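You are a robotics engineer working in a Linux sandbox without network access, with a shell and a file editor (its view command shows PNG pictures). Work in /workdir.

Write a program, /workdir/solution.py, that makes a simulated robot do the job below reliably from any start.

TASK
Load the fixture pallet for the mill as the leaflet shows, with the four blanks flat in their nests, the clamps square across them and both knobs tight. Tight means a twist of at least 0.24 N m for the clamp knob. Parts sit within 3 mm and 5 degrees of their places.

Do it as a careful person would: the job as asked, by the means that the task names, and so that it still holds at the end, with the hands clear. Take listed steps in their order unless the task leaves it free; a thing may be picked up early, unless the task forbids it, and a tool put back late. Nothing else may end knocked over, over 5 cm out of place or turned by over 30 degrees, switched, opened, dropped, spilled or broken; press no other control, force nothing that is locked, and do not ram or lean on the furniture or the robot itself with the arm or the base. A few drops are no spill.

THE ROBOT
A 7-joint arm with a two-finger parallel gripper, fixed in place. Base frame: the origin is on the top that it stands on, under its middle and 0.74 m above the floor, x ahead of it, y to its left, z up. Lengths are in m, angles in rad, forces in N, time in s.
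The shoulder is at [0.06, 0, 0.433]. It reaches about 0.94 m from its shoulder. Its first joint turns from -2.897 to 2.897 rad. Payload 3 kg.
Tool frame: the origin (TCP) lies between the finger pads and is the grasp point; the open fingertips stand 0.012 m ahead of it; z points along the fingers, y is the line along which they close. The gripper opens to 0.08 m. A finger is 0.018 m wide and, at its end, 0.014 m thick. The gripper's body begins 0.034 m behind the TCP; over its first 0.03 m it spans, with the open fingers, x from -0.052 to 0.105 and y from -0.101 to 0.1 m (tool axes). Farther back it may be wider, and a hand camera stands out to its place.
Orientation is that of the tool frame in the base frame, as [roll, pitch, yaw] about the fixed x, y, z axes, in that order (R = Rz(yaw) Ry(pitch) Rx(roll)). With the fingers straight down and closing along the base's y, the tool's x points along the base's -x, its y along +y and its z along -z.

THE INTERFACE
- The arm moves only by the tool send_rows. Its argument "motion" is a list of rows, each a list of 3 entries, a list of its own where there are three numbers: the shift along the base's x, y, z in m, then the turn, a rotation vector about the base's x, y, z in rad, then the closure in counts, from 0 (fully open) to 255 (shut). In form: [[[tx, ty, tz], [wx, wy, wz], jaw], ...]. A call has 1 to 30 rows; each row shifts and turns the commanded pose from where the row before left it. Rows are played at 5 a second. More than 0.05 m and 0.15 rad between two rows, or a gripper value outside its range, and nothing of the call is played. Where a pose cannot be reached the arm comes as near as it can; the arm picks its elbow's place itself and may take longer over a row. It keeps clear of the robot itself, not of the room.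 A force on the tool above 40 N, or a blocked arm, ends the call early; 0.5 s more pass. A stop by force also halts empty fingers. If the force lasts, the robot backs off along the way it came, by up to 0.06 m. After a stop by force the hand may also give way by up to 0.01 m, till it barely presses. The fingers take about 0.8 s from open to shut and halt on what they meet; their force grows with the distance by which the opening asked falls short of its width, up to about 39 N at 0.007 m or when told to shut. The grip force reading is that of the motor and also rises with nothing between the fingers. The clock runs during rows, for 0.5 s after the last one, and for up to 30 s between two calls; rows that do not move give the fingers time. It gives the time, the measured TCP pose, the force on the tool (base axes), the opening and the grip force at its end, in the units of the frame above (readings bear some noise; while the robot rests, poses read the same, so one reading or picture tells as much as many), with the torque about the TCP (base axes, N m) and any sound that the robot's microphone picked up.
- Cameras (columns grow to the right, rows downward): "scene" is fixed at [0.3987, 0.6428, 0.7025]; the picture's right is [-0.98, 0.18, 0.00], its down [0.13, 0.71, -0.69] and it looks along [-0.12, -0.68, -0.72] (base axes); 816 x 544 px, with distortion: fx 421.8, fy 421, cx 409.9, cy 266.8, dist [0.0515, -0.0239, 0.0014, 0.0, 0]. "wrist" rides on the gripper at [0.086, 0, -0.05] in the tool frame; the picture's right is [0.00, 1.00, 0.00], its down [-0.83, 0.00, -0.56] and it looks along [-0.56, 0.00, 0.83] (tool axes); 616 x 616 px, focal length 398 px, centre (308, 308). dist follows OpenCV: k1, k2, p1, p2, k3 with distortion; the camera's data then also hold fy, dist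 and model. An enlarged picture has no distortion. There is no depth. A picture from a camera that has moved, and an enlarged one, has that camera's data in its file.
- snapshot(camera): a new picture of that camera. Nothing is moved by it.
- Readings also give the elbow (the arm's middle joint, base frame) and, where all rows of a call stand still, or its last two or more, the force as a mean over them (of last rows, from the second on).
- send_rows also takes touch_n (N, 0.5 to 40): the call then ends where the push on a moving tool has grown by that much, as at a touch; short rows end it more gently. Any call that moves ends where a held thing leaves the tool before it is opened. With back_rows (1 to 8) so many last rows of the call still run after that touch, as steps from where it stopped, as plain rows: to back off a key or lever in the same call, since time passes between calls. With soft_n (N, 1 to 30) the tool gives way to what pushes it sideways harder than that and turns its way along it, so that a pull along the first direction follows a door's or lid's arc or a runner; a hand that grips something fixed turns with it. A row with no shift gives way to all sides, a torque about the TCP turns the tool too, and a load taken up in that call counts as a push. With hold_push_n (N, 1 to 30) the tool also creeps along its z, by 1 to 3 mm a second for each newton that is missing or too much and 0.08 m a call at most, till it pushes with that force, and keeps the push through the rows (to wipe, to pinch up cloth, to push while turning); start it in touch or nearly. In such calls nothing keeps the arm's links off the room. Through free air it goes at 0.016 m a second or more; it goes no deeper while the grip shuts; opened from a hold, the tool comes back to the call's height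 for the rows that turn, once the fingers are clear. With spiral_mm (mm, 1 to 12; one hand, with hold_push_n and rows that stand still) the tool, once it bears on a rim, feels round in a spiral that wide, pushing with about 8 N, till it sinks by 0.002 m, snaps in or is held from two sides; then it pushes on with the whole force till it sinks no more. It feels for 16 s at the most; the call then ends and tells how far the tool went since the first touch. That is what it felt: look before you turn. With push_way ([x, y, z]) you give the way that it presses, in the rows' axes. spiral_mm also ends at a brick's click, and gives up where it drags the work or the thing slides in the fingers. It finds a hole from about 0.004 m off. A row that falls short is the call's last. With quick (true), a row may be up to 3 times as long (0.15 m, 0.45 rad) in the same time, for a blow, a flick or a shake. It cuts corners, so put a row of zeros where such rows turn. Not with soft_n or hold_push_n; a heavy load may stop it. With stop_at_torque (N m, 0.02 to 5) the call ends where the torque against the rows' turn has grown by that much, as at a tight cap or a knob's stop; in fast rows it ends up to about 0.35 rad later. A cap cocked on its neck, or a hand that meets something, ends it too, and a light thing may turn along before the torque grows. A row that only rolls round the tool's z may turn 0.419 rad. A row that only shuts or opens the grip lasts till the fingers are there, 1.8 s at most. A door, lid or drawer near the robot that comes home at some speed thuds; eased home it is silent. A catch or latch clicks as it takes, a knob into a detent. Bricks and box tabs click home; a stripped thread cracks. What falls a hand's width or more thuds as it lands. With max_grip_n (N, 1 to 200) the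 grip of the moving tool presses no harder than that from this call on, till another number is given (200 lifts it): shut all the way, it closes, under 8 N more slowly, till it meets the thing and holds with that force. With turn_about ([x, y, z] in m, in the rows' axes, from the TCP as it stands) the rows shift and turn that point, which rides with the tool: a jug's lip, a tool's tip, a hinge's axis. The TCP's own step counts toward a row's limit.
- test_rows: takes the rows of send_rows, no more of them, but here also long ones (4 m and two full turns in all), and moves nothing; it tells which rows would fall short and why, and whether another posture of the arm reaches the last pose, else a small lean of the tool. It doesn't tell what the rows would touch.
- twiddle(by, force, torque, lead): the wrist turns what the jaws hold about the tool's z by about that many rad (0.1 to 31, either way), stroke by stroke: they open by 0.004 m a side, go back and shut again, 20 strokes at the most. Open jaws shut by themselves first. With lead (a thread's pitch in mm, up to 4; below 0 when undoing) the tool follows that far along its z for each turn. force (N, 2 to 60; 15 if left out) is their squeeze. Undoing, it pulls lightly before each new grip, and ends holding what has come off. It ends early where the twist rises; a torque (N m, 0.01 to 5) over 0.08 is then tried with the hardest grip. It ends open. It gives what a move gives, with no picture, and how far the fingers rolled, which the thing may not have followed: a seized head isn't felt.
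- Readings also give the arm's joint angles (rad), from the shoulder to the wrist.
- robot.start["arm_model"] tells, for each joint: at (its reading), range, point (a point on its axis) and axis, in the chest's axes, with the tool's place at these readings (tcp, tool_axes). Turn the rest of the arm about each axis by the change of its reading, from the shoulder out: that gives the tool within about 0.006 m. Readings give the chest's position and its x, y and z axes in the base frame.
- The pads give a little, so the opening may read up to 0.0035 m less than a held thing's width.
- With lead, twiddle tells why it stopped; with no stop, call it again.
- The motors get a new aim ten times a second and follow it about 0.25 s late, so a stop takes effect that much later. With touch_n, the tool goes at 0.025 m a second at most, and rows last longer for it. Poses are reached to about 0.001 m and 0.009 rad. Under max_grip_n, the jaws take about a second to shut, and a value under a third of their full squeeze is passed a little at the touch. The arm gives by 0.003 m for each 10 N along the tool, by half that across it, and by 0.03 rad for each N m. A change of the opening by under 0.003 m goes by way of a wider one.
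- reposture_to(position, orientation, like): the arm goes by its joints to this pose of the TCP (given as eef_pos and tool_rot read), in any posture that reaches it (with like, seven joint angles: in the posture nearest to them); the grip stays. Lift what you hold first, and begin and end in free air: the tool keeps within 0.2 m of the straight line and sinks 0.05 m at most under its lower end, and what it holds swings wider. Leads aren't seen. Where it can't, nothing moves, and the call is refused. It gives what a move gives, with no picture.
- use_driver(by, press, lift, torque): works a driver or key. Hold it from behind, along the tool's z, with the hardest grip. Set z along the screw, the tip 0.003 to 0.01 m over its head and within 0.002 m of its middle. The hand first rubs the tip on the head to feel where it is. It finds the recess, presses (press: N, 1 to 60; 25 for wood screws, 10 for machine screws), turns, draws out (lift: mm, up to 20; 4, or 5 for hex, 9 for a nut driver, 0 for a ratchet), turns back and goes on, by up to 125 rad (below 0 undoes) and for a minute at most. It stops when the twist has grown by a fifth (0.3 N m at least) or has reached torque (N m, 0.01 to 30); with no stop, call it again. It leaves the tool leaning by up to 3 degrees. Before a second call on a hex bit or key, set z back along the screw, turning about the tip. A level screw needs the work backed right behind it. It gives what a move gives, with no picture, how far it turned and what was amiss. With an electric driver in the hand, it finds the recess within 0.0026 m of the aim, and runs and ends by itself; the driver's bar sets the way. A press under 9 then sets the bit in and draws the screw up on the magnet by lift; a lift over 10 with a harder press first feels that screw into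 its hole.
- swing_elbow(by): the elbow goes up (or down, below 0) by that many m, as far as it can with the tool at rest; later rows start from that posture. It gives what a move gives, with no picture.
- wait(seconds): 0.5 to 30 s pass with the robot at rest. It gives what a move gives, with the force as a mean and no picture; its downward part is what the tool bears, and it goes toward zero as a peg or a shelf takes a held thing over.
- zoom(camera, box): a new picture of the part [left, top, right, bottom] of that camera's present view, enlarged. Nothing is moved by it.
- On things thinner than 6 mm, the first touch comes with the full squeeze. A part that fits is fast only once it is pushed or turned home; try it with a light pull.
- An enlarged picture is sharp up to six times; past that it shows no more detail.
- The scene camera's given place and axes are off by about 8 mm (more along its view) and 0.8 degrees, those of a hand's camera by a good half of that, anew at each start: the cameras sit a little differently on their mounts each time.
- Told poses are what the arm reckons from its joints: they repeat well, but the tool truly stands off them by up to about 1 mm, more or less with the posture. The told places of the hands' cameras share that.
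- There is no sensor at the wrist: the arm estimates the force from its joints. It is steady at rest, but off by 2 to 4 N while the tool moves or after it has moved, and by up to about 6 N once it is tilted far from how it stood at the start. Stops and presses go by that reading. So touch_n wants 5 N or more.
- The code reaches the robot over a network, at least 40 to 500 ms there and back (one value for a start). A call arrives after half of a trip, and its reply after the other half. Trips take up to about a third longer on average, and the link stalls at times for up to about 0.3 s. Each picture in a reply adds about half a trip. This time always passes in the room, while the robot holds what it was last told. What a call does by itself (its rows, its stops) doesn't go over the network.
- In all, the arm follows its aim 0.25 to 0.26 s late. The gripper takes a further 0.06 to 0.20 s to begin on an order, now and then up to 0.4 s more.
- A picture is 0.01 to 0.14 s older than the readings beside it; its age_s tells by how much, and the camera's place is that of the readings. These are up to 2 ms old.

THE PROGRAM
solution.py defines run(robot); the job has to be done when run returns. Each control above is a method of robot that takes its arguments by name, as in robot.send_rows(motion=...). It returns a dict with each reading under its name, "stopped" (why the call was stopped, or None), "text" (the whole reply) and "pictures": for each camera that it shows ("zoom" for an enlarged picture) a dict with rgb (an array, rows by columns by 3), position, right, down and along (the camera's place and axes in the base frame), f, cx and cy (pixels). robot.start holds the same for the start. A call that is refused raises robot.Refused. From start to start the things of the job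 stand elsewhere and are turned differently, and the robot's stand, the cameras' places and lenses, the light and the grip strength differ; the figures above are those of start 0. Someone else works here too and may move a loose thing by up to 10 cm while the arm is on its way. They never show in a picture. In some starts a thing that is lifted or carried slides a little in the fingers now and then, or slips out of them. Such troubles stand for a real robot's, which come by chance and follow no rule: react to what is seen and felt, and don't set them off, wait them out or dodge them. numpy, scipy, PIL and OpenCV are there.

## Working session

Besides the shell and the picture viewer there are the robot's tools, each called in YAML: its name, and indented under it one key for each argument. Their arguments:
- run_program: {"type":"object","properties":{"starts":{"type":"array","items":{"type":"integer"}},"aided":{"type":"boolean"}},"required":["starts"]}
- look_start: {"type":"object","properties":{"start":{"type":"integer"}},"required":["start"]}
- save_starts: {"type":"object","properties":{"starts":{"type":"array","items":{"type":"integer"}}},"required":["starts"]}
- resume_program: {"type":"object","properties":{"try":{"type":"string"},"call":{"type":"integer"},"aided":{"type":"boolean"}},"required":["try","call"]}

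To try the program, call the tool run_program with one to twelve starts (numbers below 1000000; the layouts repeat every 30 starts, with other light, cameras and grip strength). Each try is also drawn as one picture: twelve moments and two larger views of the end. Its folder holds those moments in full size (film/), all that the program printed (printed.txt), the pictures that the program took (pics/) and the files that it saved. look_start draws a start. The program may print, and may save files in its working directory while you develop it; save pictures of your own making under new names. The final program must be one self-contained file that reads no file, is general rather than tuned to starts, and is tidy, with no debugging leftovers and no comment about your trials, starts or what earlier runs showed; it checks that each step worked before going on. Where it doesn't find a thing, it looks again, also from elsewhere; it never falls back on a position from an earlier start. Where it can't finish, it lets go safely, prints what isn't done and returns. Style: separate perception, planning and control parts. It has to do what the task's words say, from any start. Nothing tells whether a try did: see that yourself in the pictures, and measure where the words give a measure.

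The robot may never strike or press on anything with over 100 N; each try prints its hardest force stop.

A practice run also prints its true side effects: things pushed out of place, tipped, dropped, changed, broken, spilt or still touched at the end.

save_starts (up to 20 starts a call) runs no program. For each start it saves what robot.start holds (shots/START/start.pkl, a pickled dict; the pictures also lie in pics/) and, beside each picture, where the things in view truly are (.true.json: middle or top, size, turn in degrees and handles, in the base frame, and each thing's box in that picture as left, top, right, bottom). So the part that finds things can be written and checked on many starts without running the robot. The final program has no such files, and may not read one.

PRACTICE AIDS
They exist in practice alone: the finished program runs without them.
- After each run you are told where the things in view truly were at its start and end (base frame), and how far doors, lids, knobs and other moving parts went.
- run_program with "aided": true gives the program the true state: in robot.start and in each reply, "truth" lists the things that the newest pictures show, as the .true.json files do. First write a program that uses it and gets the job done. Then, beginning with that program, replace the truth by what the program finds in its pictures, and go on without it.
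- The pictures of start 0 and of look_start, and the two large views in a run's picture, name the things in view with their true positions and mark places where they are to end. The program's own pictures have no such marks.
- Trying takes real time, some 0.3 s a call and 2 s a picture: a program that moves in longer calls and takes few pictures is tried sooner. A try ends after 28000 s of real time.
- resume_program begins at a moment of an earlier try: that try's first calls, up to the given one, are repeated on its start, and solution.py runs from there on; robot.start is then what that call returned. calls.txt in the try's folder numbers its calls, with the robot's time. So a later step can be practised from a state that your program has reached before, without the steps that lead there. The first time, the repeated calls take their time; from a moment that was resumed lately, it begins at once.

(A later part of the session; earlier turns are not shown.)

```bash
cd /workdir; cat dev/p3_planning.py
```

```text
# ======================================================================================
# Planning: what stands where, how to grip a part, and how to get there
# ======================================================================================

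@dataclass(eq=False)
class Thing:
    kind: Kind
    pose: np.ndarray
    fitted: bool = False
    laid: bool = False          # by the hand, on a spot with bare mat all round


@dataclass(eq=False)
class Seat:
    """A part's place in the pallet's frame (mm), and how far above it the part first meets its guide."""
    kind: Kind
    x: float
    y: float
    z: float
    lead_in: float
    yaw: float = 0.0
    thing: Thing = None

    def pose(self, pallet):
        return pallet @ level_pose(self.x * MM, self.y * MM, self.z * MM, self.yaw)

    def goal_near(self, pallet, pose):
        """Of the poses in which the part is home, the one that is most like the given one."""
        return min(alike(self.pose(pallet), self.kind.period), key=lambda goal: np.abs(goal - pose).sum())

    def holds(self, pallet, kind, pose):
        """Whether a part at that pose is home."""
        off = inverse(self.goal_near(pallet, pose)) @ pose
        rise = apply(off, filling(kind.boxes))[:, 2] - filling(kind.boxes)[:, 2]
        return (kind is self.kind and np.linalg.norm(off[:2, 3]) < 2.5 * MM and np.abs(rise).max() < 2.2 * MM
                and (not kind.period or abs(yaw_of(off)) < 3.5 * DEG))


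STOCK = {RACK: 1, NEST_BAR: 2, CLAMP: 2, POST: 1, BLANK: 4, KNOB: 2, COLLAR: 2, PIN: 4}


def leaflet_steps():
    """The seats of the leaflet's steps, in its order."""
    studs = (STUD_X, -STUD_X)
    return ([Seat(PIN, x, y, 6, 14) for x, y in CORNERS]
            + [Seat(NEST_BAR, 0, HOLE_Y, 20, 14), Seat(NEST_BAR, 0, -HOLE_Y, 20, 14, np.pi)]
            + [Seat(POST, 0, 0, 12, 8)]
            + [Seat(BLANK, x, 0, 32, 6, np.pi / 2) for x in NEST_X]
            + [Seat(CLAMP, x, 0, 44, STUD_TOP - 44) for x in studs]
            + [Seat(COLLAR, x, 0, 58, STUD_TOP - 58) for x in studs]
            + [Seat(KNOB, x, 0, 68, STUD_TOP - 68) for x in studs])


class Bench:
    """What is known of the work place."""

    def __init__(self):
        self.pallet = None
        self.things = []
        self.leaflet = []       # as boxes, with the wall behind it

    @property
    def level(self):
        return self.pallet[2, 3] if self.pallet is not None else 0.0

    def loose(self, kind):
        return [thing for thing in self.things if thing.kind.upright is kind and not thing.fitted]

    def lacks(self, kind):
        return sum(thing.kind.upright is kind for thing in self.things) < STOCK[kind]

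    def boxes(self, but=None):
        boxes = placed(self.pallet, PALLET.boxes) if self.pallet is not None else []
        for thing in self.things:
            if thing is not but:
                boxes += placed(thing.pose, thing.kind.boxes)
        return boxes + self.leaflet

    def taken(self, kind, pose):
        """Whether a part at that pose would be inside something known, other than a pin in its rack."""
        rack = next(iter(self.loose(RACK)), None) if kind is PIN else None
        point = apply(pose, [(0, 0, 3 * MM)])
        return any(box_distance(box, point)[0] < 2 * MM for box in self.boxes(but=rack))

    def holders(self, seat):
        """The poses at which a hole or a stud may have caught a part that fell."""
        if seat.kind is PIN:
            holes = [rack.pose @ pose_of((x * MM, 0, RACK_FLOOR)) for rack in self.loose(RACK) for x in RACK_X]
            return [seat.pose(self.pallet)] + [hole for hole in holes if not self.taken(PIN, hole)]
        heights = np.arange(0, seat.lead_in + 1, 1.5) if seat.kind in (COLLAR, KNOB) else [0]
        return [shifted(seat.pose(self.pallet), height * MM * UP) for height in heights]

    def move_pallet(self, pose):
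        for thing in self.things:
            if thing.fitted:
                thing.pose = pose @ inverse(self.pallet) @ thing.pose
        self.pallet = pose


def stance(position, heading, tilt=0.0):
    """The tool with its fingers down, its camera looking toward the heading, the fingers tilted that way."""
    return level_pose(*position, heading) @ pose_of(turn=(0, np.pi - tilt, 0))


def bearing_of(point):
    return np.arctan2(point[1] - SHOULDER[1], point[0] - SHOULDER[0])


def bench_point(bearing, reach):
    return np.array([SHOULDER[0] + reach * np.cos(bearing), SHOULDER[1] + reach * np.sin(bearing), 0])


def standoff(tool, distance=0.06):
    """The tool drawn back along its fingers."""
    return shifted(tool, -distance * tool[:3, 2])


def heading_of(tool):
    return np.arctan2(-tool[0, 1], tool[1, 1])


def wrist_turn(tool):
    """The heading as the last joint has to give it, counted from straight away from the shoulder."""
    return wrap(heading_of(tool) - bearing_of(tool[:3, 3]) - 45 * DEG) + 45 * DEG


def viewpoint(point, distance, heading, tilt):
    """The tool's pose that has the point in the middle of the picture."""
    tool = stance((0, 0, 0), heading, tilt)
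    return shifted(tool, point - apply(tool @ NOMINAL_MOUNT, (0, 0, distance)))


def wrist_of(tool):
    """Roughly where the middle of the wrist is, from the shoulder."""
    flange = tool[:3, 3] - 0.207 * tool[:3, 2] - SHOULDER
    outward = flange - (flange @ tool[:3, 2]) * tool[:3, 2]
    return flange - 0.088 * outward / np.linalg.norm(outward)


def reach_margin(tool):
    """Roughly how far the pose is inside the arm's reach, in m."""
    wrist, turn = wrist_of(tool), wrist_turn(tool)
    return min(0.719 - np.linalg.norm(wrist), np.linalg.norm(wrist[:2]) - 0.11,
               0.1 * (turn + 112 * DEG), 0.1 * (202 * DEG - turn))


def back_bend(tool):
    """Roughly how far the wrist is bent back with the elbow up; its joint ends at 33 degrees."""
    wrist, upper_arm, forearm = wrist_of(tool), 0.3266, 0.3928
    span, level = np.linalg.norm(wrist), np.linalg.norm(wrist[:2])
    slope = np.arctan2(level, wrist[2]) + 12.1 * DEG + np.arccos(
        np.clip((span ** 2 + forearm ** 2 - upper_arm ** 2) / (2 * span * forearm), -1, 1))
    return wrap(slope - np.arctan2(tool[:2, 2] @ wrist[:2] / level, tool[2, 2]))


@cache
def finger_skin(opening):
    return skin(finger_boxes(opening), 5 * MM)


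BODY_SKIN = skin(HAND_BODY, 9 * MM)
OPEN_HAND_SKIN = np.vstack([BODY_SKIN, skin(finger_boxes(0.08), 12 * MM)])


def clearance(points, boxes, level=-np.inf):
    """The least distance from the points to the boxes and to the bench top at that level (0.05 m at most)."""
    middle = points.mean(axis=0, keepdims=True)
    spread = np.linalg.norm(points - middle, axis=1).max()
    near = [box for box in boxes if box_distance(box, middle)[0] < spread + 0.05]
    return min([0.05, points[:, 2].min() - level] + [box_distance(box, points).min() for box in near])


@dataclass
class Handling:
    """How a kind is held: the fingertips' height over its underside, and where along it they may be (mm)."""
    tips: float
    play: float                 # the open fingers' gap on each side
    offsets: tuple = (0,)
    tilts: tuple = (0,)
    pace: float = 0.7           # of the arm's usual speed, as it is carried


HANDLING = {PIN: Handling(16.5, 5, pace=0.35), NEST_BAR: Handling(3, 3, (0, 8, -8, 20, -20, 35, -35)),
            POST: Handling(18, 5, pace=0.5), BLANK: Handling(2, 3, (28, -28, 36, -36, 44, -44), (0, 6, 11, 16)),
            CLAMP: Handling(2, 5), COLLAR: Handling(2, 5), KNOB: Handling(7, 5)}
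HANDLING.update({lie: Handling(max(1.3, lie.size[2] / 2 - 9), 5, pace=0.4)
                 for kind in HANDLING for lie in kind.toppled})

# A fallen part is stood up by taking it with the hand laid far back, and putting it down with the hand laid forward.
TURNING_TILT = -52 * DEG
TURNING_HOLDS = {LYING_PIN: (11, 0, 15.8), LYING_POST: (8, 0, 17), KNOB_ON_EDGE: (14, 0, 19), KNOB_ON_HEAD: (6, 0, 16)}


@dataclass
class Grip:
    hold: np.ndarray            # the tool in the part's frame
    width: float                # of the part between the pads
    opening: float              # of the fingers as they come and go
    cost: float

    def for_part(self, figures):
        """Six figures meant for fingers that close along the part's y, as they hold for this grip."""
        return np.array(figures)[[1, 0, 2, 4, 3, 5]] if abs(self.hold[0, 1]) > 0.9 else figures


def grips(kind, offsets, tilts, rises=(0,), lengthwise=False):
    """Ways to grip a part from above, the fingers closing along its y, or lengthwise along its x."""
    handling = HANDLING[kind]
    width = kind.length if lengthwise else kind.width
    headings = (0, np.pi) if kind.period > np.pi else (0,)
    plays = (handling.play, 1.7 if kind.period else 2.5)
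    for heading, offset, tilt, rise, play in product(headings, offsets, tilts, rises, plays):
        lean = abs(tilt) * DEG
        height = (handling.tips + rise) * MM + FINGERTIP * np.cos(lean) + 9 * MM * np.sin(lean)
        hold = level_pose(0, 0, 0, heading + lengthwise * np.pi / 2) @ stance((offset * MM, 0, height), 0, tilt * DEG)
        yield Grip(hold, width, width + 2 * play * MM,
                   abs(offset) / 20 + abs(tilt) / 10 + rise / 2 + lengthwise + (play < handling.play))


def usual_grips(kind):
    return list(grips(kind, HANDLING[kind].offsets, HANDLING[kind].tilts))


def rib_grips():
    """Grips on a nest bar's middle rib. They are shallow, but the hand takes no room beside the bar."""
    return [Grip(stance((0, -7 * MM, 12.8 * MM + FINGERTIP), heading), RIB_WIDTH, RIB_WIDTH + 7 * MM, 6.0)
            for heading in (-np.pi / 2, np.pi / 2)]


def turning_grips(kind):
    return [Grip(stance(np.array(TURNING_HOLDS[kind]) * MM, 0, TURNING_TILT), kind.width, kind.width + 10 * MM, 0.0)
            for _ in range(kind in TURNING_HOLDS)]


def all_grips(kind):
    """Grips that will do to bring a part to a free spot."""
    far = np.clip(kind.size[0] / 2 - 9, 5, 69) if kind.period else 0
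    tilts, rises = (0, -15, -28, -40, 15, 28), np.array([0, 0.3, 0.6, 0.95][:4 if kind.rolls else 3])
    rises *= kind.waist / MM - HANDLING[kind].tips
    choices = list(grips(kind, sorted({0, far / 2, -far / 2, far, -far}), tilts, rises))
    if kind.period and kind.length < 0.06:
        choices += [grip for grip in grips(kind, (0, 3.5, -3.5, 6.5, -6.5), tilts, rises, lengthwise=True)
                    if abs(apply(inverse(grip.hold), kind.height / 2 * UP)[0]) < 7 * MM]
    return choices + (rib_grips() if kind is NEST_BAR else [])


def strain(bench, thing, tool, opening):
    """What it costs to have the open hand at that pose: near nothing with room all round, inf if it can't be."""
    margin = reach_margin(tool)
    if margin < 0.004:
        return np.inf
    boxes, body, fingers = bench.boxes(but=thing), apply(tool, BODY_SKIN), apply(tool, finger_skin(opening))
    if clearance(body, [PLATFORM]) < 10 * MM or clearance(fingers, boxes, bench.level) < -0.5 * MM:
        return np.inf
    body_room = clearance(body, boxes, bench.level)
    if body_room < -1 * MM:
        return np.inf
    finger_room = clearance(fingers + 4 * MM * UP, boxes)
    return (4 * np.exp(-finger_room / (2 * MM)) + 4 * np.exp(-body_room / (4 * MM)) + 4 * np.exp(-margin / 0.02)
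            + abs(wrist_turn(tool)) / np.pi + 8 * ramp(back_bend(tool), 24 * DEG, 34 * DEG))


@dataclass
class Move:
    """A part taken with a grip and put down at a goal."""
    thing: Thing
    start: np.ndarray           # the part's pose, turned as the grip takes it
    grip: Grip
    cost: float
    goal: np.ndarray = None

    @property
    def pick(self):
        return self.start @ self.grip.hold

    @property
    def path(self):
        return [standoff(self.pick), self.pick, *retreat(self.pick)]


@dataclass
class Stroke:
    """The shut fingertips pressed lightly on a part's top, and moved along a track."""
    thing: Thing
    tool: np.ndarray
    track: np.ndarray           # shifts from where they begin, a few mm apart
    cost: float

    @property
    def path(self):
        end = shifted(self.tool, self.track[-1])
        return [standoff(self.tool), self.tool, end, *retreat(end)]


@dataclass
class Place:
    """A pose at which to put a part down, and the hand's path in doing so and in taking it again."""
    pose: np.ndarray
    path: list
    cost: float


def ranked(choices):
    return sorted((choice for choice in choices if np.isfinite(choice.cost)), key=lambda choice: choice.cost)


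def picks(bench, thing, choices):
    """The ways to take a part with one of the grips, the best first."""
    return ranked(Move(thing, start, grip, grip.cost + strain(bench, thing, start @ grip.hold, grip.opening))
                  for grip in choices for start in alike(thing.pose, thing.kind.period))


def moves_to_seat(bench, thing, seat):
    """Ways to take an upright part straight to its seat, the best first."""
    kind = seat.kind
    beside = kind is NEST_BAR and apart(thing.pose, seat.pose(bench.pallet)) < 0.06
    moves = []
    for grip in usual_grips(kind) + (rib_grips() if beside else []) if thing.kind is kind else ():
        takes = picks(bench, thing, [grip])
        for goal in alike(seat.pose(bench.pallet), kind.period) if takes else ():
            put = goal @ grip.hold
            cost = strain(bench, thing, put, grip.opening)
            moves += [replace(take, goal=goal, cost=take.cost + cost + abs(wrist_turn(put) - wrist_turn(take.pick)) / 6)
                      for take in takes]
    return ranked(moves)


def is_cramped(bench, thing, seat):
    """Whether the hand has no room at the seat with any of the usual grips."""
    return all(np.isinf(strain(bench, thing, goal @ grip.hold, grip.opening))
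               for grip in usual_grips(seat.kind) for goal in alike(seat.pose(bench.pallet), seat.kind.period))


def stroke_from(bench, thing, point, heading, tilt, track, cost):
    """The stroke that begins with the middle of the lowest face or edge of the shut fingertips at the point."""
    tool = stance((0, 0, 0), heading, tilt)
    tips = apply(tool, finger_skin(0.0))
    tool = shifted(tool, point - tips[tips[:, 2] < tips[:, 2].min() + 0.1 * MM].mean(axis=0))
    hardest = max(strain(bench, thing, shifted(tool, track[at]), 0.0) for at in (0, len(track) // 2, -1))
    return Stroke(thing, tool, track, cost + abs(tilt) / (25 * DEG) + hardest)


def drags(bench, thing):
    """Ways to draw a part to where it has more room, by pressing lightly on its top. The best come first."""
    kind, boxes = thing.kind, bench.boxes(but=thing)
    body = apply(thing.pose, skin(kind.boxes, 8 * MM)) + 4 * MM * UP
    ways = []
    for length, angle in product((0.06, 0.025), np.arange(0, 360, 30) * DEG):
        shift = length * np.array([np.cos(angle), np.sin(angle), 0])
        rooms = [clearance(body + shift * fraction, boxes) for fraction in (0, 0.15, 0.4, 0.7, 1)]
        reach = np.linalg.norm((thing.pose[:3, 3] + shift - SHOULDER)[:2])
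        if min(rooms) > min(rooms[0], 2 * MM) - 1 * MM:
            tipping = (np.abs(shift @ thing.pose[:3, :2]) / length * 2 * kind.height / (kind.length, kind.width)).max()
            ways.append((60 * max(abs(reach - 0.45) - 0.15, 0) + 20 * max(tipping - 0.9, 0)
                         - 100 * min(rooms[-1], 0.03) - 10 * length, shift))
    far, choices = max(0.0, min(kind.length / 2 - 0.012, 0.069)), []
    for (cost, shift), offset in product(sorted(ways, key=lambda way: way[0])[:3], {0.0, far, -far}):
        point = apply(thing.pose, (offset, 0, kind.height))
        track = np.linspace(0, shift, int(np.linalg.norm(shift) / (4 * MM)) + 1)
        choices += [stroke_from(bench, thing, point, bearing_of(point) + turn * DEG, tilt * DEG, track,
                                cost + 30 * abs(offset))
                    for turn, tilt in product((0, 45, -45, 90, 180), (0, -25, -43, 25, 40))]
    return ranked(choices)


def tip_overs(bench, thing):
    """Ways to bring a part that stands on its edge back onto its underside, the best first.

    A push would only slide it. So the fingertips press on its top, just inside the side that is to go down,
    follow the arc about its foot till it is past its balance, and slip off ahead of it.
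    """
    kind, choices = thing.kind, []
    depth, inset = abs(kind.way_back @ (kind.length, kind.width, 0)), 4 * MM
    angles = np.linspace(0, np.arctan2(depth, kind.height) + 20 * DEG, 12)
    ahead = inset * (1 - np.cos(angles)) + kind.height * np.sin(angles)
    sink = kind.height * (1 - np.cos(angles)) - inset * np.sin(angles)
    ahead = np.r_[ahead, np.linspace(ahead[-1], np.hypot(depth, kind.height) + inset + 5 * MM, 9)[1:]]
    sink = np.r_[sink, [sink[-1]] * 8]
    for pose in alike(thing.pose, kind.period):
        way = pose[:3, :3] @ kind.way_back * (1, 1, 0)
        body = apply(pose, skin(kind.boxes, 8 * MM)) + 4 * MM * UP
        if all(clearance(body + way * kind.height * reach, bench.boxes(but=thing)) > 0 for reach in (0.5, 1, 1.3)):
            point = apply(pose, kind.height * UP) + way * (depth / 2 - inset + FINGER_WIDTH / 2)
            choices += [stroke_from(bench, thing, point, np.arctan2(way[1], way[0]) + turn, 0.0,
                                    np.outer(ahead, way) - np.outer(sink, UP), 0.0) for turn in (0, np.pi)]
    return ranked(choices)


def crowding(bench, tool):
    """By how much the forearm, which bulges round the wrist, is nearer to the leaflet or the wall than is safe."""
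    wrist = wrist_of(tool)[None] + SHOULDER
    return max([0.0] + [0.22 - box_distance(box, wrist)[0] for box in bench.leaflet])


def resting_places(bench, thing, hold, opening, points, room):
    """Places on the bare mat at which a part is easy to take again, the best first."""
    kind = thing.kind
    reach = np.linalg.norm(points[:, :2] - SHOULDER[:2], axis=1)
    merit = np.minimum(room, kind.length / 2 + 0.05) - np.maximum(np.abs(reach - 0.46) - 0.06, 0)
    merit -= 0.03 * np.linalg.norm(points - thing.pose[:3, 3], axis=1)
    merit[room < max(kind.width, kind.height) / 2 + 0.02] = -np.inf
    places, outside = [], skin(kind.boxes, 12 * MM)
    while len(places) < 100 and np.isfinite(merit.max()):
        spot = points[merit.argmax()]
        for pose in alike(level_pose(*spot), 0):
            put = pose @ hold
            body = clearance(apply(pose, outside), bench.boxes(but=thing))
            if body < 10 * MM:
                continue
            cost = strain(bench, thing, put, opening) + 100 * (crowding(bench, put) - merit.max()) - 30 * body
            path = [shifted(put, 0.015 * UP), put, standoff(put)]
            if np.isfinite(cost) and kind in TURNING_HOLDS:
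                cost, path = min(((cost + strain(bench, thing, start @ grip.hold, grip.opening),
                                   path + Move(thing, start, grip, 0.0).path)
                                  for grip in turning_grips(kind) for start in alike(pose, kind.period or np.pi / 2)),
                                 key=lambda choice: choice[0])
            places += ranked([Place(pose, path, cost)])
        merit[np.linalg.norm(points - spot, axis=1) < 0.05] = -np.inf
    return ranked(places)


def overview(bench, point, distance):
    """The tool's pose for a picture from above, as near to straight over the point as there is room for."""
    reach = np.linalg.norm(point[:2] - SHOULDER[:2])
    tilt = np.interp(reach, (0.15, 0.35, 0.55, 0.85), (-50, -34, -28, 0)) * DEG
    for slant, extra in product((0, 22 * DEG), np.arange(0, 0.25, 0.04)):
        tool = viewpoint(point, distance + extra, bearing_of(point), tilt + slant)
        if clearance(apply(tool, OPEN_HAND_SKIN), bench.boxes() + [PLATFORM]) > 25 * MM:
            break
    return tool


def search_spots(bench, centre):
    """The point, and rings of points round it that are on the bench and within sight of the hand."""
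    rings = [centre + radius * np.array([np.cos(angle), np.sin(angle), 0]) for radius, count in ((0.23, 6), (0.44, 12))
             for angle in bearing_of(centre) + np.pi + np.arange(count) * 2 * np.pi / count]
    return [centre] + [spot for spot in rings if 0.15 < spot[0] and np.linalg.norm((spot - SHOULDER)[:2]) < 0.88
                       and clearance(spot[None] + 0.1 * UP, bench.leaflet) > 0.01]


def side_views(bench, point, distance, side):
    """The tool's poses for a picture of the point aslant from the left (1) or the right (-1), the best first."""
    for extra, turn, tilt in product((0, 0.06, 0.14), (65, 90, 45, 25, 140), (-6, -18, 8, -45)):
        tool = viewpoint(point, distance + extra, bearing_of(point) + side * turn * DEG, tilt * DEG)
        if reach_margin(tool) > 0.015 and clearance(apply(tool, OPEN_HAND_SKIN),
                                                    bench.boxes() + [PLATFORM, COLUMN]) > 25 * MM:
            yield tool


def between(start, end, fractions):
    """Poses on the way between two, turning the way that the last joint allows."""
    swing = wrist_turn(end) - wrist_turn(start)
    swing = (wrap(swing) if abs(swing) > 330 * DEG else swing) + bearing_of(end[:3, 3]) - bearing_of(start[:3, 3])
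    rest = turn_between(start, level_pose(0, 0, 0, -swing) @ end)
    poses = []
    for fraction in fractions:
        pose = level_pose(0, 0, 0, swing * fraction) @ pose_of(turn=rest * fraction) @ start
        pose[:3, 3] = start[:3, 3] + fraction * (end[:3, 3] - start[:3, 3])
        poses.append(pose)
    return poses


def extent_of(start, end):
    """How far it is from one pose to the other, in m and rad."""
    tenth = between(start, end, [0.1])[0]
    return np.linalg.norm(end[:3, 3] - start[:3, 3]), 10 * np.linalg.norm(turn_between(start, tenth))


def at_height(tool, height):
    return shifted(tool, UP * max(0.0, height - tool[2, 3]))


def room_along(start, end, shape, boxes):
    """The least clearance of points that ride with the tool, on the way from one pose to the other."""
    shift, turn = extent_of(start, end)
    sweep = shift + turn * np.linalg.norm(shape[:, :2], axis=1).max() + 1e-6
    least, fraction = np.inf, 0.0
    while fraction < 1:
        room = clearance(apply(between(start, end, [fraction])[0], shape), boxes)
        least, fraction = min(least, room), fraction + max(room - 5 * MM, 10 * MM) / sweep
    return least


def routes(bench, start, end, held=None, load=None):
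    """Lists of waypoints from one pose to another, the lowest first: up, across where there is room, and down.

    `load` is the pose of the held thing in the tool's frame.
    """
    boxes = bench.boxes(but=held) + [PLATFORM]
    shape = np.vstack([BODY_SKIN, skin(finger_boxes(0.04), 12 * MM)]
                      + ([apply(load, skin(held.kind.boxes, 12 * MM))] if held else []))
    tight = []
    for lift, inward in product((0.04, 0.06, 0.1, 0.16, 0.24, 0.34)[0 if held else 2:], (0, 0.08)):
        across = [shifted(pose, UP * max(0.0, lift - apply(pose, shape)[:, 2].min())) for pose in (start, end)]
        if inward:
            middle = between(*across, [0.5])[0]
            bearing = bearing_of(middle[:3, 3])
            away = np.sign(np.linalg.norm(middle[:2, 3] - SHOULDER[:2]) - 0.42)
            across.insert(1, shifted(middle, -away * inward * np.array([np.cos(bearing), np.sin(bearing), 0])))
        room = min(room_along(first, second, shape, boxes) for first, second in zip(across, across[1:]))
        if room > 14 * MM:
            yield across + [end]
        elif room > 2 * MM:
            tight.append((room, across + [end]))
    yield from (waypoints for _, waypoints in sorted(tight, key=lambda route: -route[0]))


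def retreat(tool):
    """Waypoints that lift a gripped part clear: straight up at first, then the way that the hand came."""
    raised = shifted(tool, 12 * MM * UP)
    return [raised, standoff(raised, 12 * MM + 0.07 * np.linalg.norm(tool[:2, 2]))]
```

```bash
cd /workdir; cat dev/p4_control.py
```

```text
# ======================================================================================
# Control: rows for the arm, the fingers and the camera
# ======================================================================================

class Setback(Exception):
    """A try at a step went wrong; the step may be tried again."""


class Missing(Setback):
    """A part is not where it should be, and has to be looked for round that place."""

    def __init__(self, thing, why):
        super().__init__(f'the {thing.kind.name} {why}')
        self.thing = thing


class Arm:
    """Sends rows, and keeps track of the pose last commanded (aim) and the pose last read (tool)."""
    ROW_SHIFT, ROW_TURN = 0.045, 0.14
    SHUT = 255

    def __init__(self, robot):
        self.robot, self.camera = robot, Camera()
        self.jaw = 0
        self._note(robot.start)
        self.aim = self.tool

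    def _note(self, reply):
        self.tool = pose_of(reply['eef_pos'], Rotation.from_euler('xyz', reply['tool_rot']).as_rotvec())
        self.opening, self.twist = reply['grip_width'], reply['moment'][2]
        self.joints = np.array(reply['joint angles'])
        return reply

    def _rows(self, poses):
        return [[(end[:3, 3] - start[:3, 3]).tolist(), turn_between(start, end).tolist(), self.jaw]
                for start, end in zip([self.aim] + poses, poses)]

    def play(self, poses, **options):
        """Goes through the poses, a row each. Returns why it was stopped, or None."""
        for first in range(0, len(poses), 30):
            part = poses[first:first + 30]
            reply = self._note(self.robot.send_rows(motion=self._rows(part), **options))
            shift, turn = self.tool[:3, 3] - part[-1][:3, 3], turn_between(part[-1], self.tool)
            if reply['stopped'] or np.linalg.norm(shift) > 12 * MM or np.linalg.norm(turn) > 0.08:
                self.aim = self.tool
                return reply['stopped'] or 'fell short'
            if np.linalg.norm(shift) > 2.5 * MM or np.linalg.norm(turn) > 0.02:
                self.aim = self.tool
            else:
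                self.aim = between(part[-1], self.tool, [0.35])[0]
        return None

    def glide(self, waypoints, pace=1.0, **options):
        """Goes straight from waypoint to waypoint, easing in and out of each."""
        poses = []
        for start, end in zip([self.aim] + waypoints, waypoints):
            shift, turn = extent_of(start, end)
            if shift < 1e-5 and turn < 1e-4:
                continue
            rows = int(np.ceil(max(shift / self.ROW_SHIFT, turn / self.ROW_TURN) / pace))
            steps = np.r_[0.3, 0.7, np.ones(rows - 1), 0.6, 0.25] if rows > 1 else np.ones(2)
            poses += between(start, end, np.cumsum(steps) / steps.sum())
        return self.play(poses + [waypoints[-1]], **options)

    def creep(self, end, step, touch):
        """Goes slowly in a straight line and stops at a touch of so many newtons."""
        rows = max(1, int(np.ceil(extent_of(self.aim, end)[0] / step)))
        return self.play(between(self.aim, end, np.arange(1, rows + 1) / rows), touch_n=touch)

    def feel_in(self, push, spiral):
        """Presses down and feels round for the hole that the held part just misses."""
        self.call('send_rows', motion=self._rows([self.aim] * 2), hold_push_n=push, spiral_mm=spiral,
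                  push_way=[0, 0, -1])

    def settle(self, end, within=0.6 * MM):
        """Takes up what is left of the error at a pose in free air."""
        for _ in range(3):
            if (np.linalg.norm(end[:2, 3] - self.tool[:2, 3]) < within
                    and np.linalg.norm(turn_between(self.tool, end)) < 0.007):
                return
            self.aim = between(self.aim, self.tool, [0.6])[0]
            self.play([end, end])

    def can_follow(self, waypoints):
        poses = [pose for start, end in zip([self.aim] + waypoints, waypoints)
                 for pose in between(start, end, np.linspace(0, 1, int(extent_of(start, end)[1] / 1.0) + 2)[1:])]
        try:
            return not self.robot.test_rows(motion=self._rows(poses)).get('would fall short')
        except self.robot.Refused:
            return False

    def roll(self, angle, step=ROW_TURN):
        """Rolls the hand about its fingers; the last joint's reading grows by about that angle."""
        self.play([self.aim @ level_pose(0, 0, 0, angle * fraction)
                   for fraction in np.linspace(0, 1, int(abs(angle) / step) + 2)[1:]])

    def set_opening(self, opening):
        """Sets the fingers for the rows to come."""
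        self.jaw = int(np.clip(round(self.SHUT * (1 - opening / 0.08)), 0, self.SHUT))

    def work_fingers(self, opening):
        """Opens or shuts the fingers with the arm at rest."""
        self.set_opening(opening)
        self._note(self.robot.send_rows(motion=self._rows([self.aim] * 3)))

    def call(self, control, **arguments):
        """Runs one of the robot's own routines, which leaves the hand wherever it ends."""
        reply = self._note(getattr(self.robot, control)(**arguments))
        self.aim = self.tool
        return reply

    def look(self):
        return View(self.camera, self.robot.snapshot(camera='wrist')['pictures']['wrist'], self.tool, self.opening)


class Handler:
    """Takes parts, carries them and puts them in, and checks each of these by sight and touch."""
    SNUG = 0.4                  # N m as the moving wrist reads it, which may be more than the true twist
    TIGHT = 0.24 + 0.11         # N m as the resting wrist reads it, with a margin for its error
    LAST_TURN = 0.6             # rad; the pads slip before the thread comes to harm
    THREAD_LEAD = 1.25          # mm

    def __init__(self, arm, bench):
        self.arm, self.bench = arm, bench
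        self.held = None        # the thing in the fingers,
        self.load = None        # its pose in the tool's frame,
        self.grip = None        # and how it was taken
        self.blocked = []       # poses that the fingers were kept from reaching

    def way_to(self, end, beyond=()):
        """Waypoints to a pose that the arm can follow, and go on from through those beyond; None if there are none."""
        choices = islice(routes(self.bench, self.arm.tool, end, self.held, self.load), 3 if beyond else 10)
        return next((way for way in choices if self.arm.can_follow([*way, *beyond])), None)

    def first_in_reach(self, choices):
        tried = []
        for choice in choices:
            start, contact, *rest = choice.path
            if len(tried) < 30 and not any(np.allclose(contact, pose, atol=3 * MM) for pose in tried + self.blocked):
                tried.append(contact)
                if self.way_to(start, [contact, *rest]):
                    return choice
        return None

    def choose(self, choices):
        """The first of the moves, strokes or places whose path the arm can follow, or None."""
        choice = self.first_in_reach(choices)
        if choices and not choice and not np.allclose(self.arm.tool, self.tall_pose(), atol=0.02):
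            self.stand_tall()
            choice = self.first_in_reach(choices)
        return choice

    def travel(self, end):
        """Moves through free air."""
        way = self.way_to(end)
        if not way:
            self.stand_tall()
            way = self.way_to(end)
        if not way:
            raise Setback('the arm finds no way')
        stopped = self.arm.glide(way, HANDLING[self.held.kind].pace if self.held else 1.0)
        self.check_hold()
        if stopped:
            raise Setback(f'the arm was stopped on its way: {stopped}')

    def tall_pose(self):
        bearing = bearing_of(self.bench.pallet[:3, 3]) if self.bench.pallet is not None else 0.0
        return stance(bench_point(bearing, 0.4) + 0.3 * UP, bearing)

    def stand_tall(self):
        """Raises the hand, and brings the arm into its plainest posture."""
        arm, pose = self.arm, self.tall_pose()
        arm.glide([at_height(arm.aim, 0.25)], 0.4)
        self.check_hold()
        try:
            arm.call('reposture_to', position=pose[:3, 3].tolist(), like=[heading_of(pose), 0, 0, 2.4, 0, 0.7, 0],
                     orientation=Rotation.from_matrix(pose[:3, :3]).as_euler('xyz').tolist())
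        except arm.robot.Refused:
            arm.call('swing_elbow', by=0.3)
        self.check_hold()

    def look_down_on(self, point, distance):
        if not self.held:
            self.arm.set_opening(0.08)
        self.travel(overview(self.bench, point, distance))
        return self.arm.look()

    def look_round(self, point, distance):
        """Pictures of a point from above and, where the arm gets there, from two sides."""
        views = [self.look_down_on(point, distance)]
        for side in (1, -1):
            tool = next(filter(self.way_to, islice(side_views(self.bench, point, distance, side), 8)), None)
            if tool is not None:
                self.travel(tool)
                views.append(self.arm.look())
        return views

    def check_hold(self):
        """Follows the held part, and raises Missing if the fingers no longer stand at its width."""
        if self.held:
            self.held.pose = self.arm.tool @ self.load
            if not -4.5 * MM < self.arm.opening - self.grip.width < 2.5 * MM:
                raise Missing(self.release(), 'is not in the fingers')

    def release(self):
        """Opens the fingers and draws them back."""
        arm, thing, self.held = self.arm, self.held, None
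        arm.work_fingers(max(self.grip.opening, arm.opening))
        has_room = clearance(apply(standoff(arm.aim), BODY_SKIN), self.bench.leaflet) > 0
        arm.glide([standoff(arm.aim) if has_room else shifted(arm.aim, 0.06 * UP)], 0.4)
        return thing

    def reach_for(self, tool, gap):
        """Brings the fingers along themselves to a pose, feeling their way over the last stretch."""
        arm, near = self.arm, standoff(tool, gap)
        if not arm.glide([near], 0.4):
            arm.settle(near)
            arm.creep(tool, 3 * MM, 8)
        return np.linalg.norm(arm.tool[:3, 3] - tool[:3, 3])

    def grasp(self, move):
        """Grips the part where a close picture shows it."""
        arm, thing, kind, hold = self.arm, move.thing, move.thing.kind, move.grip.hold
        others = self.bench.boxes(but=thing)
        arm.set_opening(move.grip.opening)
        self.travel(standoff(move.pick))
        fit = fit_level(arm.look(), kind, move.start, 5, others)
        if fit.samples < 35:    # it is all but hidden from here
            fit.pose = move.start
        elif fit.support < SEEN or abs(wrap(yaw_of(fit.pose) - yaw_of(move.start))) > 15 * DEG:
            raise Missing(thing, 'is not where it was')
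        self.grip = move.grip
        if self.reach_for(fit.pose @ hold, (hold[2, 3] - kind.height - 0.018) / hold[2, 2]) > 2.5 * MM:
            self.blocked.append(move.pick)
            self.release()
            raise Missing(thing, 'could not be reached by the fingers')
        arm.work_fingers(0)
        self.held, self.load = thing, inverse(arm.tool) @ fit.pose
        self.check_hold()
        span = move.grip.for_part((3, 2, 0, 0, 0, 2 if kind.period else 0))
        fit = fit_pose(arm.look(), kind, thing.pose, span, hiders=others)
        if fit.support > SEEN:
            self.load = inverse(arm.tool) @ fit.pose

    def pick(self, move):
        """Grips the part and lifts it clear."""
        self.grasp(move)
        self.arm.glide(retreat(self.arm.aim), 0.3)
        self.check_hold()

    def measure_load(self, slide=8):
        """Sees how the part sits in the fingers by now, having slid by so many mm at most. Returns the picture."""
        view, kind = self.arm.look(), self.held.kind
        span, slack = (3, 0, slide, 0, 6, 0), (0.7, 0.5, 3, 0.3, 2, 0.5 if kind.period else 0)
        fit = fit_pose(view, kind, view.tool @ self.load, self.grip.for_part(span), self.grip.for_part(slack),
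                       self.bench.boxes(but=self.held))
        if fit.support < 0.6 * SEEN:
            raise Setback(f'the {kind.name} sits askew in the fingers')
        self.held.pose, self.load = fit.pose, inverse(view.tool) @ fit.pose
        return view

    def line_up(self, seat, goal):
        """Brings the part just over its guide. Returns the tool's pose at which the part will be home."""
        arm, bench = self.arm, self.bench
        lead_in = seat.lead_in * MM
        self.travel(shifted(goal, (lead_in + 0.016) * UP) @ inverse(self.load))
        view = self.measure_load()
        parts = [box for thing in bench.things for box in placed(thing.pose, thing.kind.boxes)]
        pallet = fit_pose(view, PALLET, bench.pallet, (2, 2, 0, 0, 0, 0), (0.3, 0.3, 0, 0, 0, 0), parts)
        if pallet.samples > 60 and pallet.support < 0.2:
            raise Setback('the pallet is not where it was')
        home = pallet.pose @ inverse(bench.pallet) @ goal @ inverse(self.load)
        entry = shifted(home, (lead_in + 4 * MM) * UP)
        stopped = arm.creep(entry, 4 * MM, 10)
        self.check_hold()
        if stopped:
            raise Setback(f'something is in the way of the {seat.kind.name}')
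        arm.settle(entry)
        self.check_hold()
        return home

    def height_left(self, seat, home, goal):
        """How far the part still is over its goal: by the hand's pose, and by a picture where that is in doubt."""
        self.check_hold()
        if abs(self.arm.tool[2, 3] - home[2, 3]) > 1.2 * MM:
            self.measure_load(max(8, seat.lead_in + (home[2, 3] - self.arm.tool[2, 3]) / MM + 2))
        return self.held.pose[2, 3] - goal[2, 3]

    def insert(self, seat, goal):
        """Lowers the part into its seat till it bears there."""
        arm = self.arm
        for _ in range(3):
            home = self.line_up(seat, goal)
            past_home = shifted(home, -4 * MM * UP)
            arm.creep(past_home, 1.2 * MM, 10)
            left = self.height_left(seat, home, goal)
            if left > 1.5 * MM:
                arm.feel_in(12, 3)
                arm.creep(shifted(arm.aim, (past_home[2, 3] - arm.aim[2, 3]) * UP), 1.2 * MM, 10)
                left = self.height_left(seat, home, goal)
            if abs(left) < 1.5 * MM:
                return
            arm.glide([shifted(arm.aim, (seat.lead_in * MM + 0.01) * UP)], 0.2)
            self.check_hold()
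        raise Setback(f'the {seat.kind.name} does not go into its place')

    def set_on(self, seat, goal):
        """Sets the knob on the end of its stud, and keeps the fingers on it."""
        self.arm.creep(self.line_up(seat, goal), 0.7 * MM, 7)
        self.check_hold()

    def centre_on(self, knob, goal):
        """Opens the fingers and centres them on the knob by sight, since the pallet may creep as it is turned."""
        arm = self.arm
        arm.work_fingers(max(arm.opening, KNOB.width + 18 * MM))
        fit = fit_pose(arm.look(), KNOB, knob.pose, (4, 4, 5, 0, 0, 0))
        if fit.support > SEEN:
            knob.pose = fit.pose
        centred = stance((*knob.pose[:2, 3], (goal @ self.grip.hold)[2, 3] + 1 * MM), heading_of(arm.tool))
        arm.glide([centred])
        arm.settle(centred)

    def last_turn(self):
        """Turns the knob with the full grip, and opens the fingers. Returns the greatest twist that the knob bore."""
        arm, twists = self.arm, []
        arm.roll(min(0.0, 2.5 - self.LAST_TURN - arm.joints[6]))
        arm.work_fingers(0)
        for _ in range(6):
            arm.roll(self.LAST_TURN / 6, 0.04)
            twists.append(arm.twist)
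        arm.work_fingers(self.grip.opening + 8 * MM)
        return max(twists) - arm.twist

    def tighten(self, goal):
        """Runs the held knob down its stud till it is snug, turns it tight, and lets go."""
        arm, knob, self.held = self.arm, self.held, None
        for by, force in 3 * [(31, 15)] + 5 * [(9, 60)]:
            stopped = arm.call('twiddle', by=by, force=force, lead=self.THREAD_LEAD, torque=self.SNUG)['stopped']
            self.centre_on(knob, goal)
            snug = 'torque asked for' in (stopped or '') and knob.pose[2, 3] - goal[2, 3] < 2.2 * MM
            tight = snug and self.last_turn() > self.TIGHT
            if tight:
                break
        arm.glide([standoff(arm.aim)], 0.4)
        arm.roll(-arm.joints[6])
        if not tight:
            raise Missing(knob, 'did not screw down tight')

    def turn_to(self, goal):
        """Turns the held part on its stud without lifting it, and lets go."""
        self.arm.creep(goal @ inverse(self.load), 2 * MM, 15)
        self.arm.settle(goal @ inverse(self.load))
        self.check_hold()
        self.release()

    def free_ground(self):
        """Looks for bare mat within easy reach."""
        bearing = bearing_of(self.bench.pallet[:3, 3]) - 35 * DEG
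        return bare_mat(self.look_down_on(bench_point(bearing, 0.44), 0.45), self.bench.level)

    def set_down(self, ground):
        """Puts the held part down on the mat."""
        place = self.choose(resting_places(self.bench, self.held, inverse(self.load), self.grip.opening, *ground))
        if not place:
            raise Setback(f'there is no room to put the {self.held.kind.name} down')
        self.put_down(place.pose).laid = True

    def put_down(self, goal):
        """Lowers the held part onto level ground, lets go, and returns it."""
        self.travel(shifted(goal, 0.015 * UP) @ inverse(self.load))
        self.arm.creep(shifted(goal, -4 * MM * UP) @ inverse(self.load), 1.2 * MM, 7)
        self.check_hold()
        self.held.pose = goal
        return self.release()

    def turn_back(self):
        """Counts the held part as what a quarter turn back makes of it, so that it will be put down that way."""
        kind = self.held.kind
        self.held.kind, self.load = kind.righted, self.load @ kind.frame @ inverse(kind.righted.frame)
        self.check_hold()

    def stroke(self, stroke):
        """Draws a part along, or tips it over, with the shut fingertips."""
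        arm, near = self.arm, standoff(stroke.tool, 6 * MM)
        arm.set_opening(0)
        self.travel(standoff(stroke.tool))
        self.blocked.append(stroke.tool)
        if not arm.creep(near, 5 * MM, 8):
            arm.settle(near)
            arm.creep(shifted(stroke.tool, -3 * MM * UP), 1 * MM, 6)
        if np.linalg.norm(arm.tool[:3, 3] - stroke.tool[:3, 3]) < 8 * MM:
            arm.glide([shifted(arm.aim, -1.3 * MM * UP)])
            arm.play([shifted(arm.aim, shift) for shift in stroke.track[1:]], touch_n=18)
            stroke.thing.pose = shifted(stroke.thing.pose, stroke.track[-1] * (1, 1, 0))
        arm.glide(retreat(arm.aim), 0.4)
```

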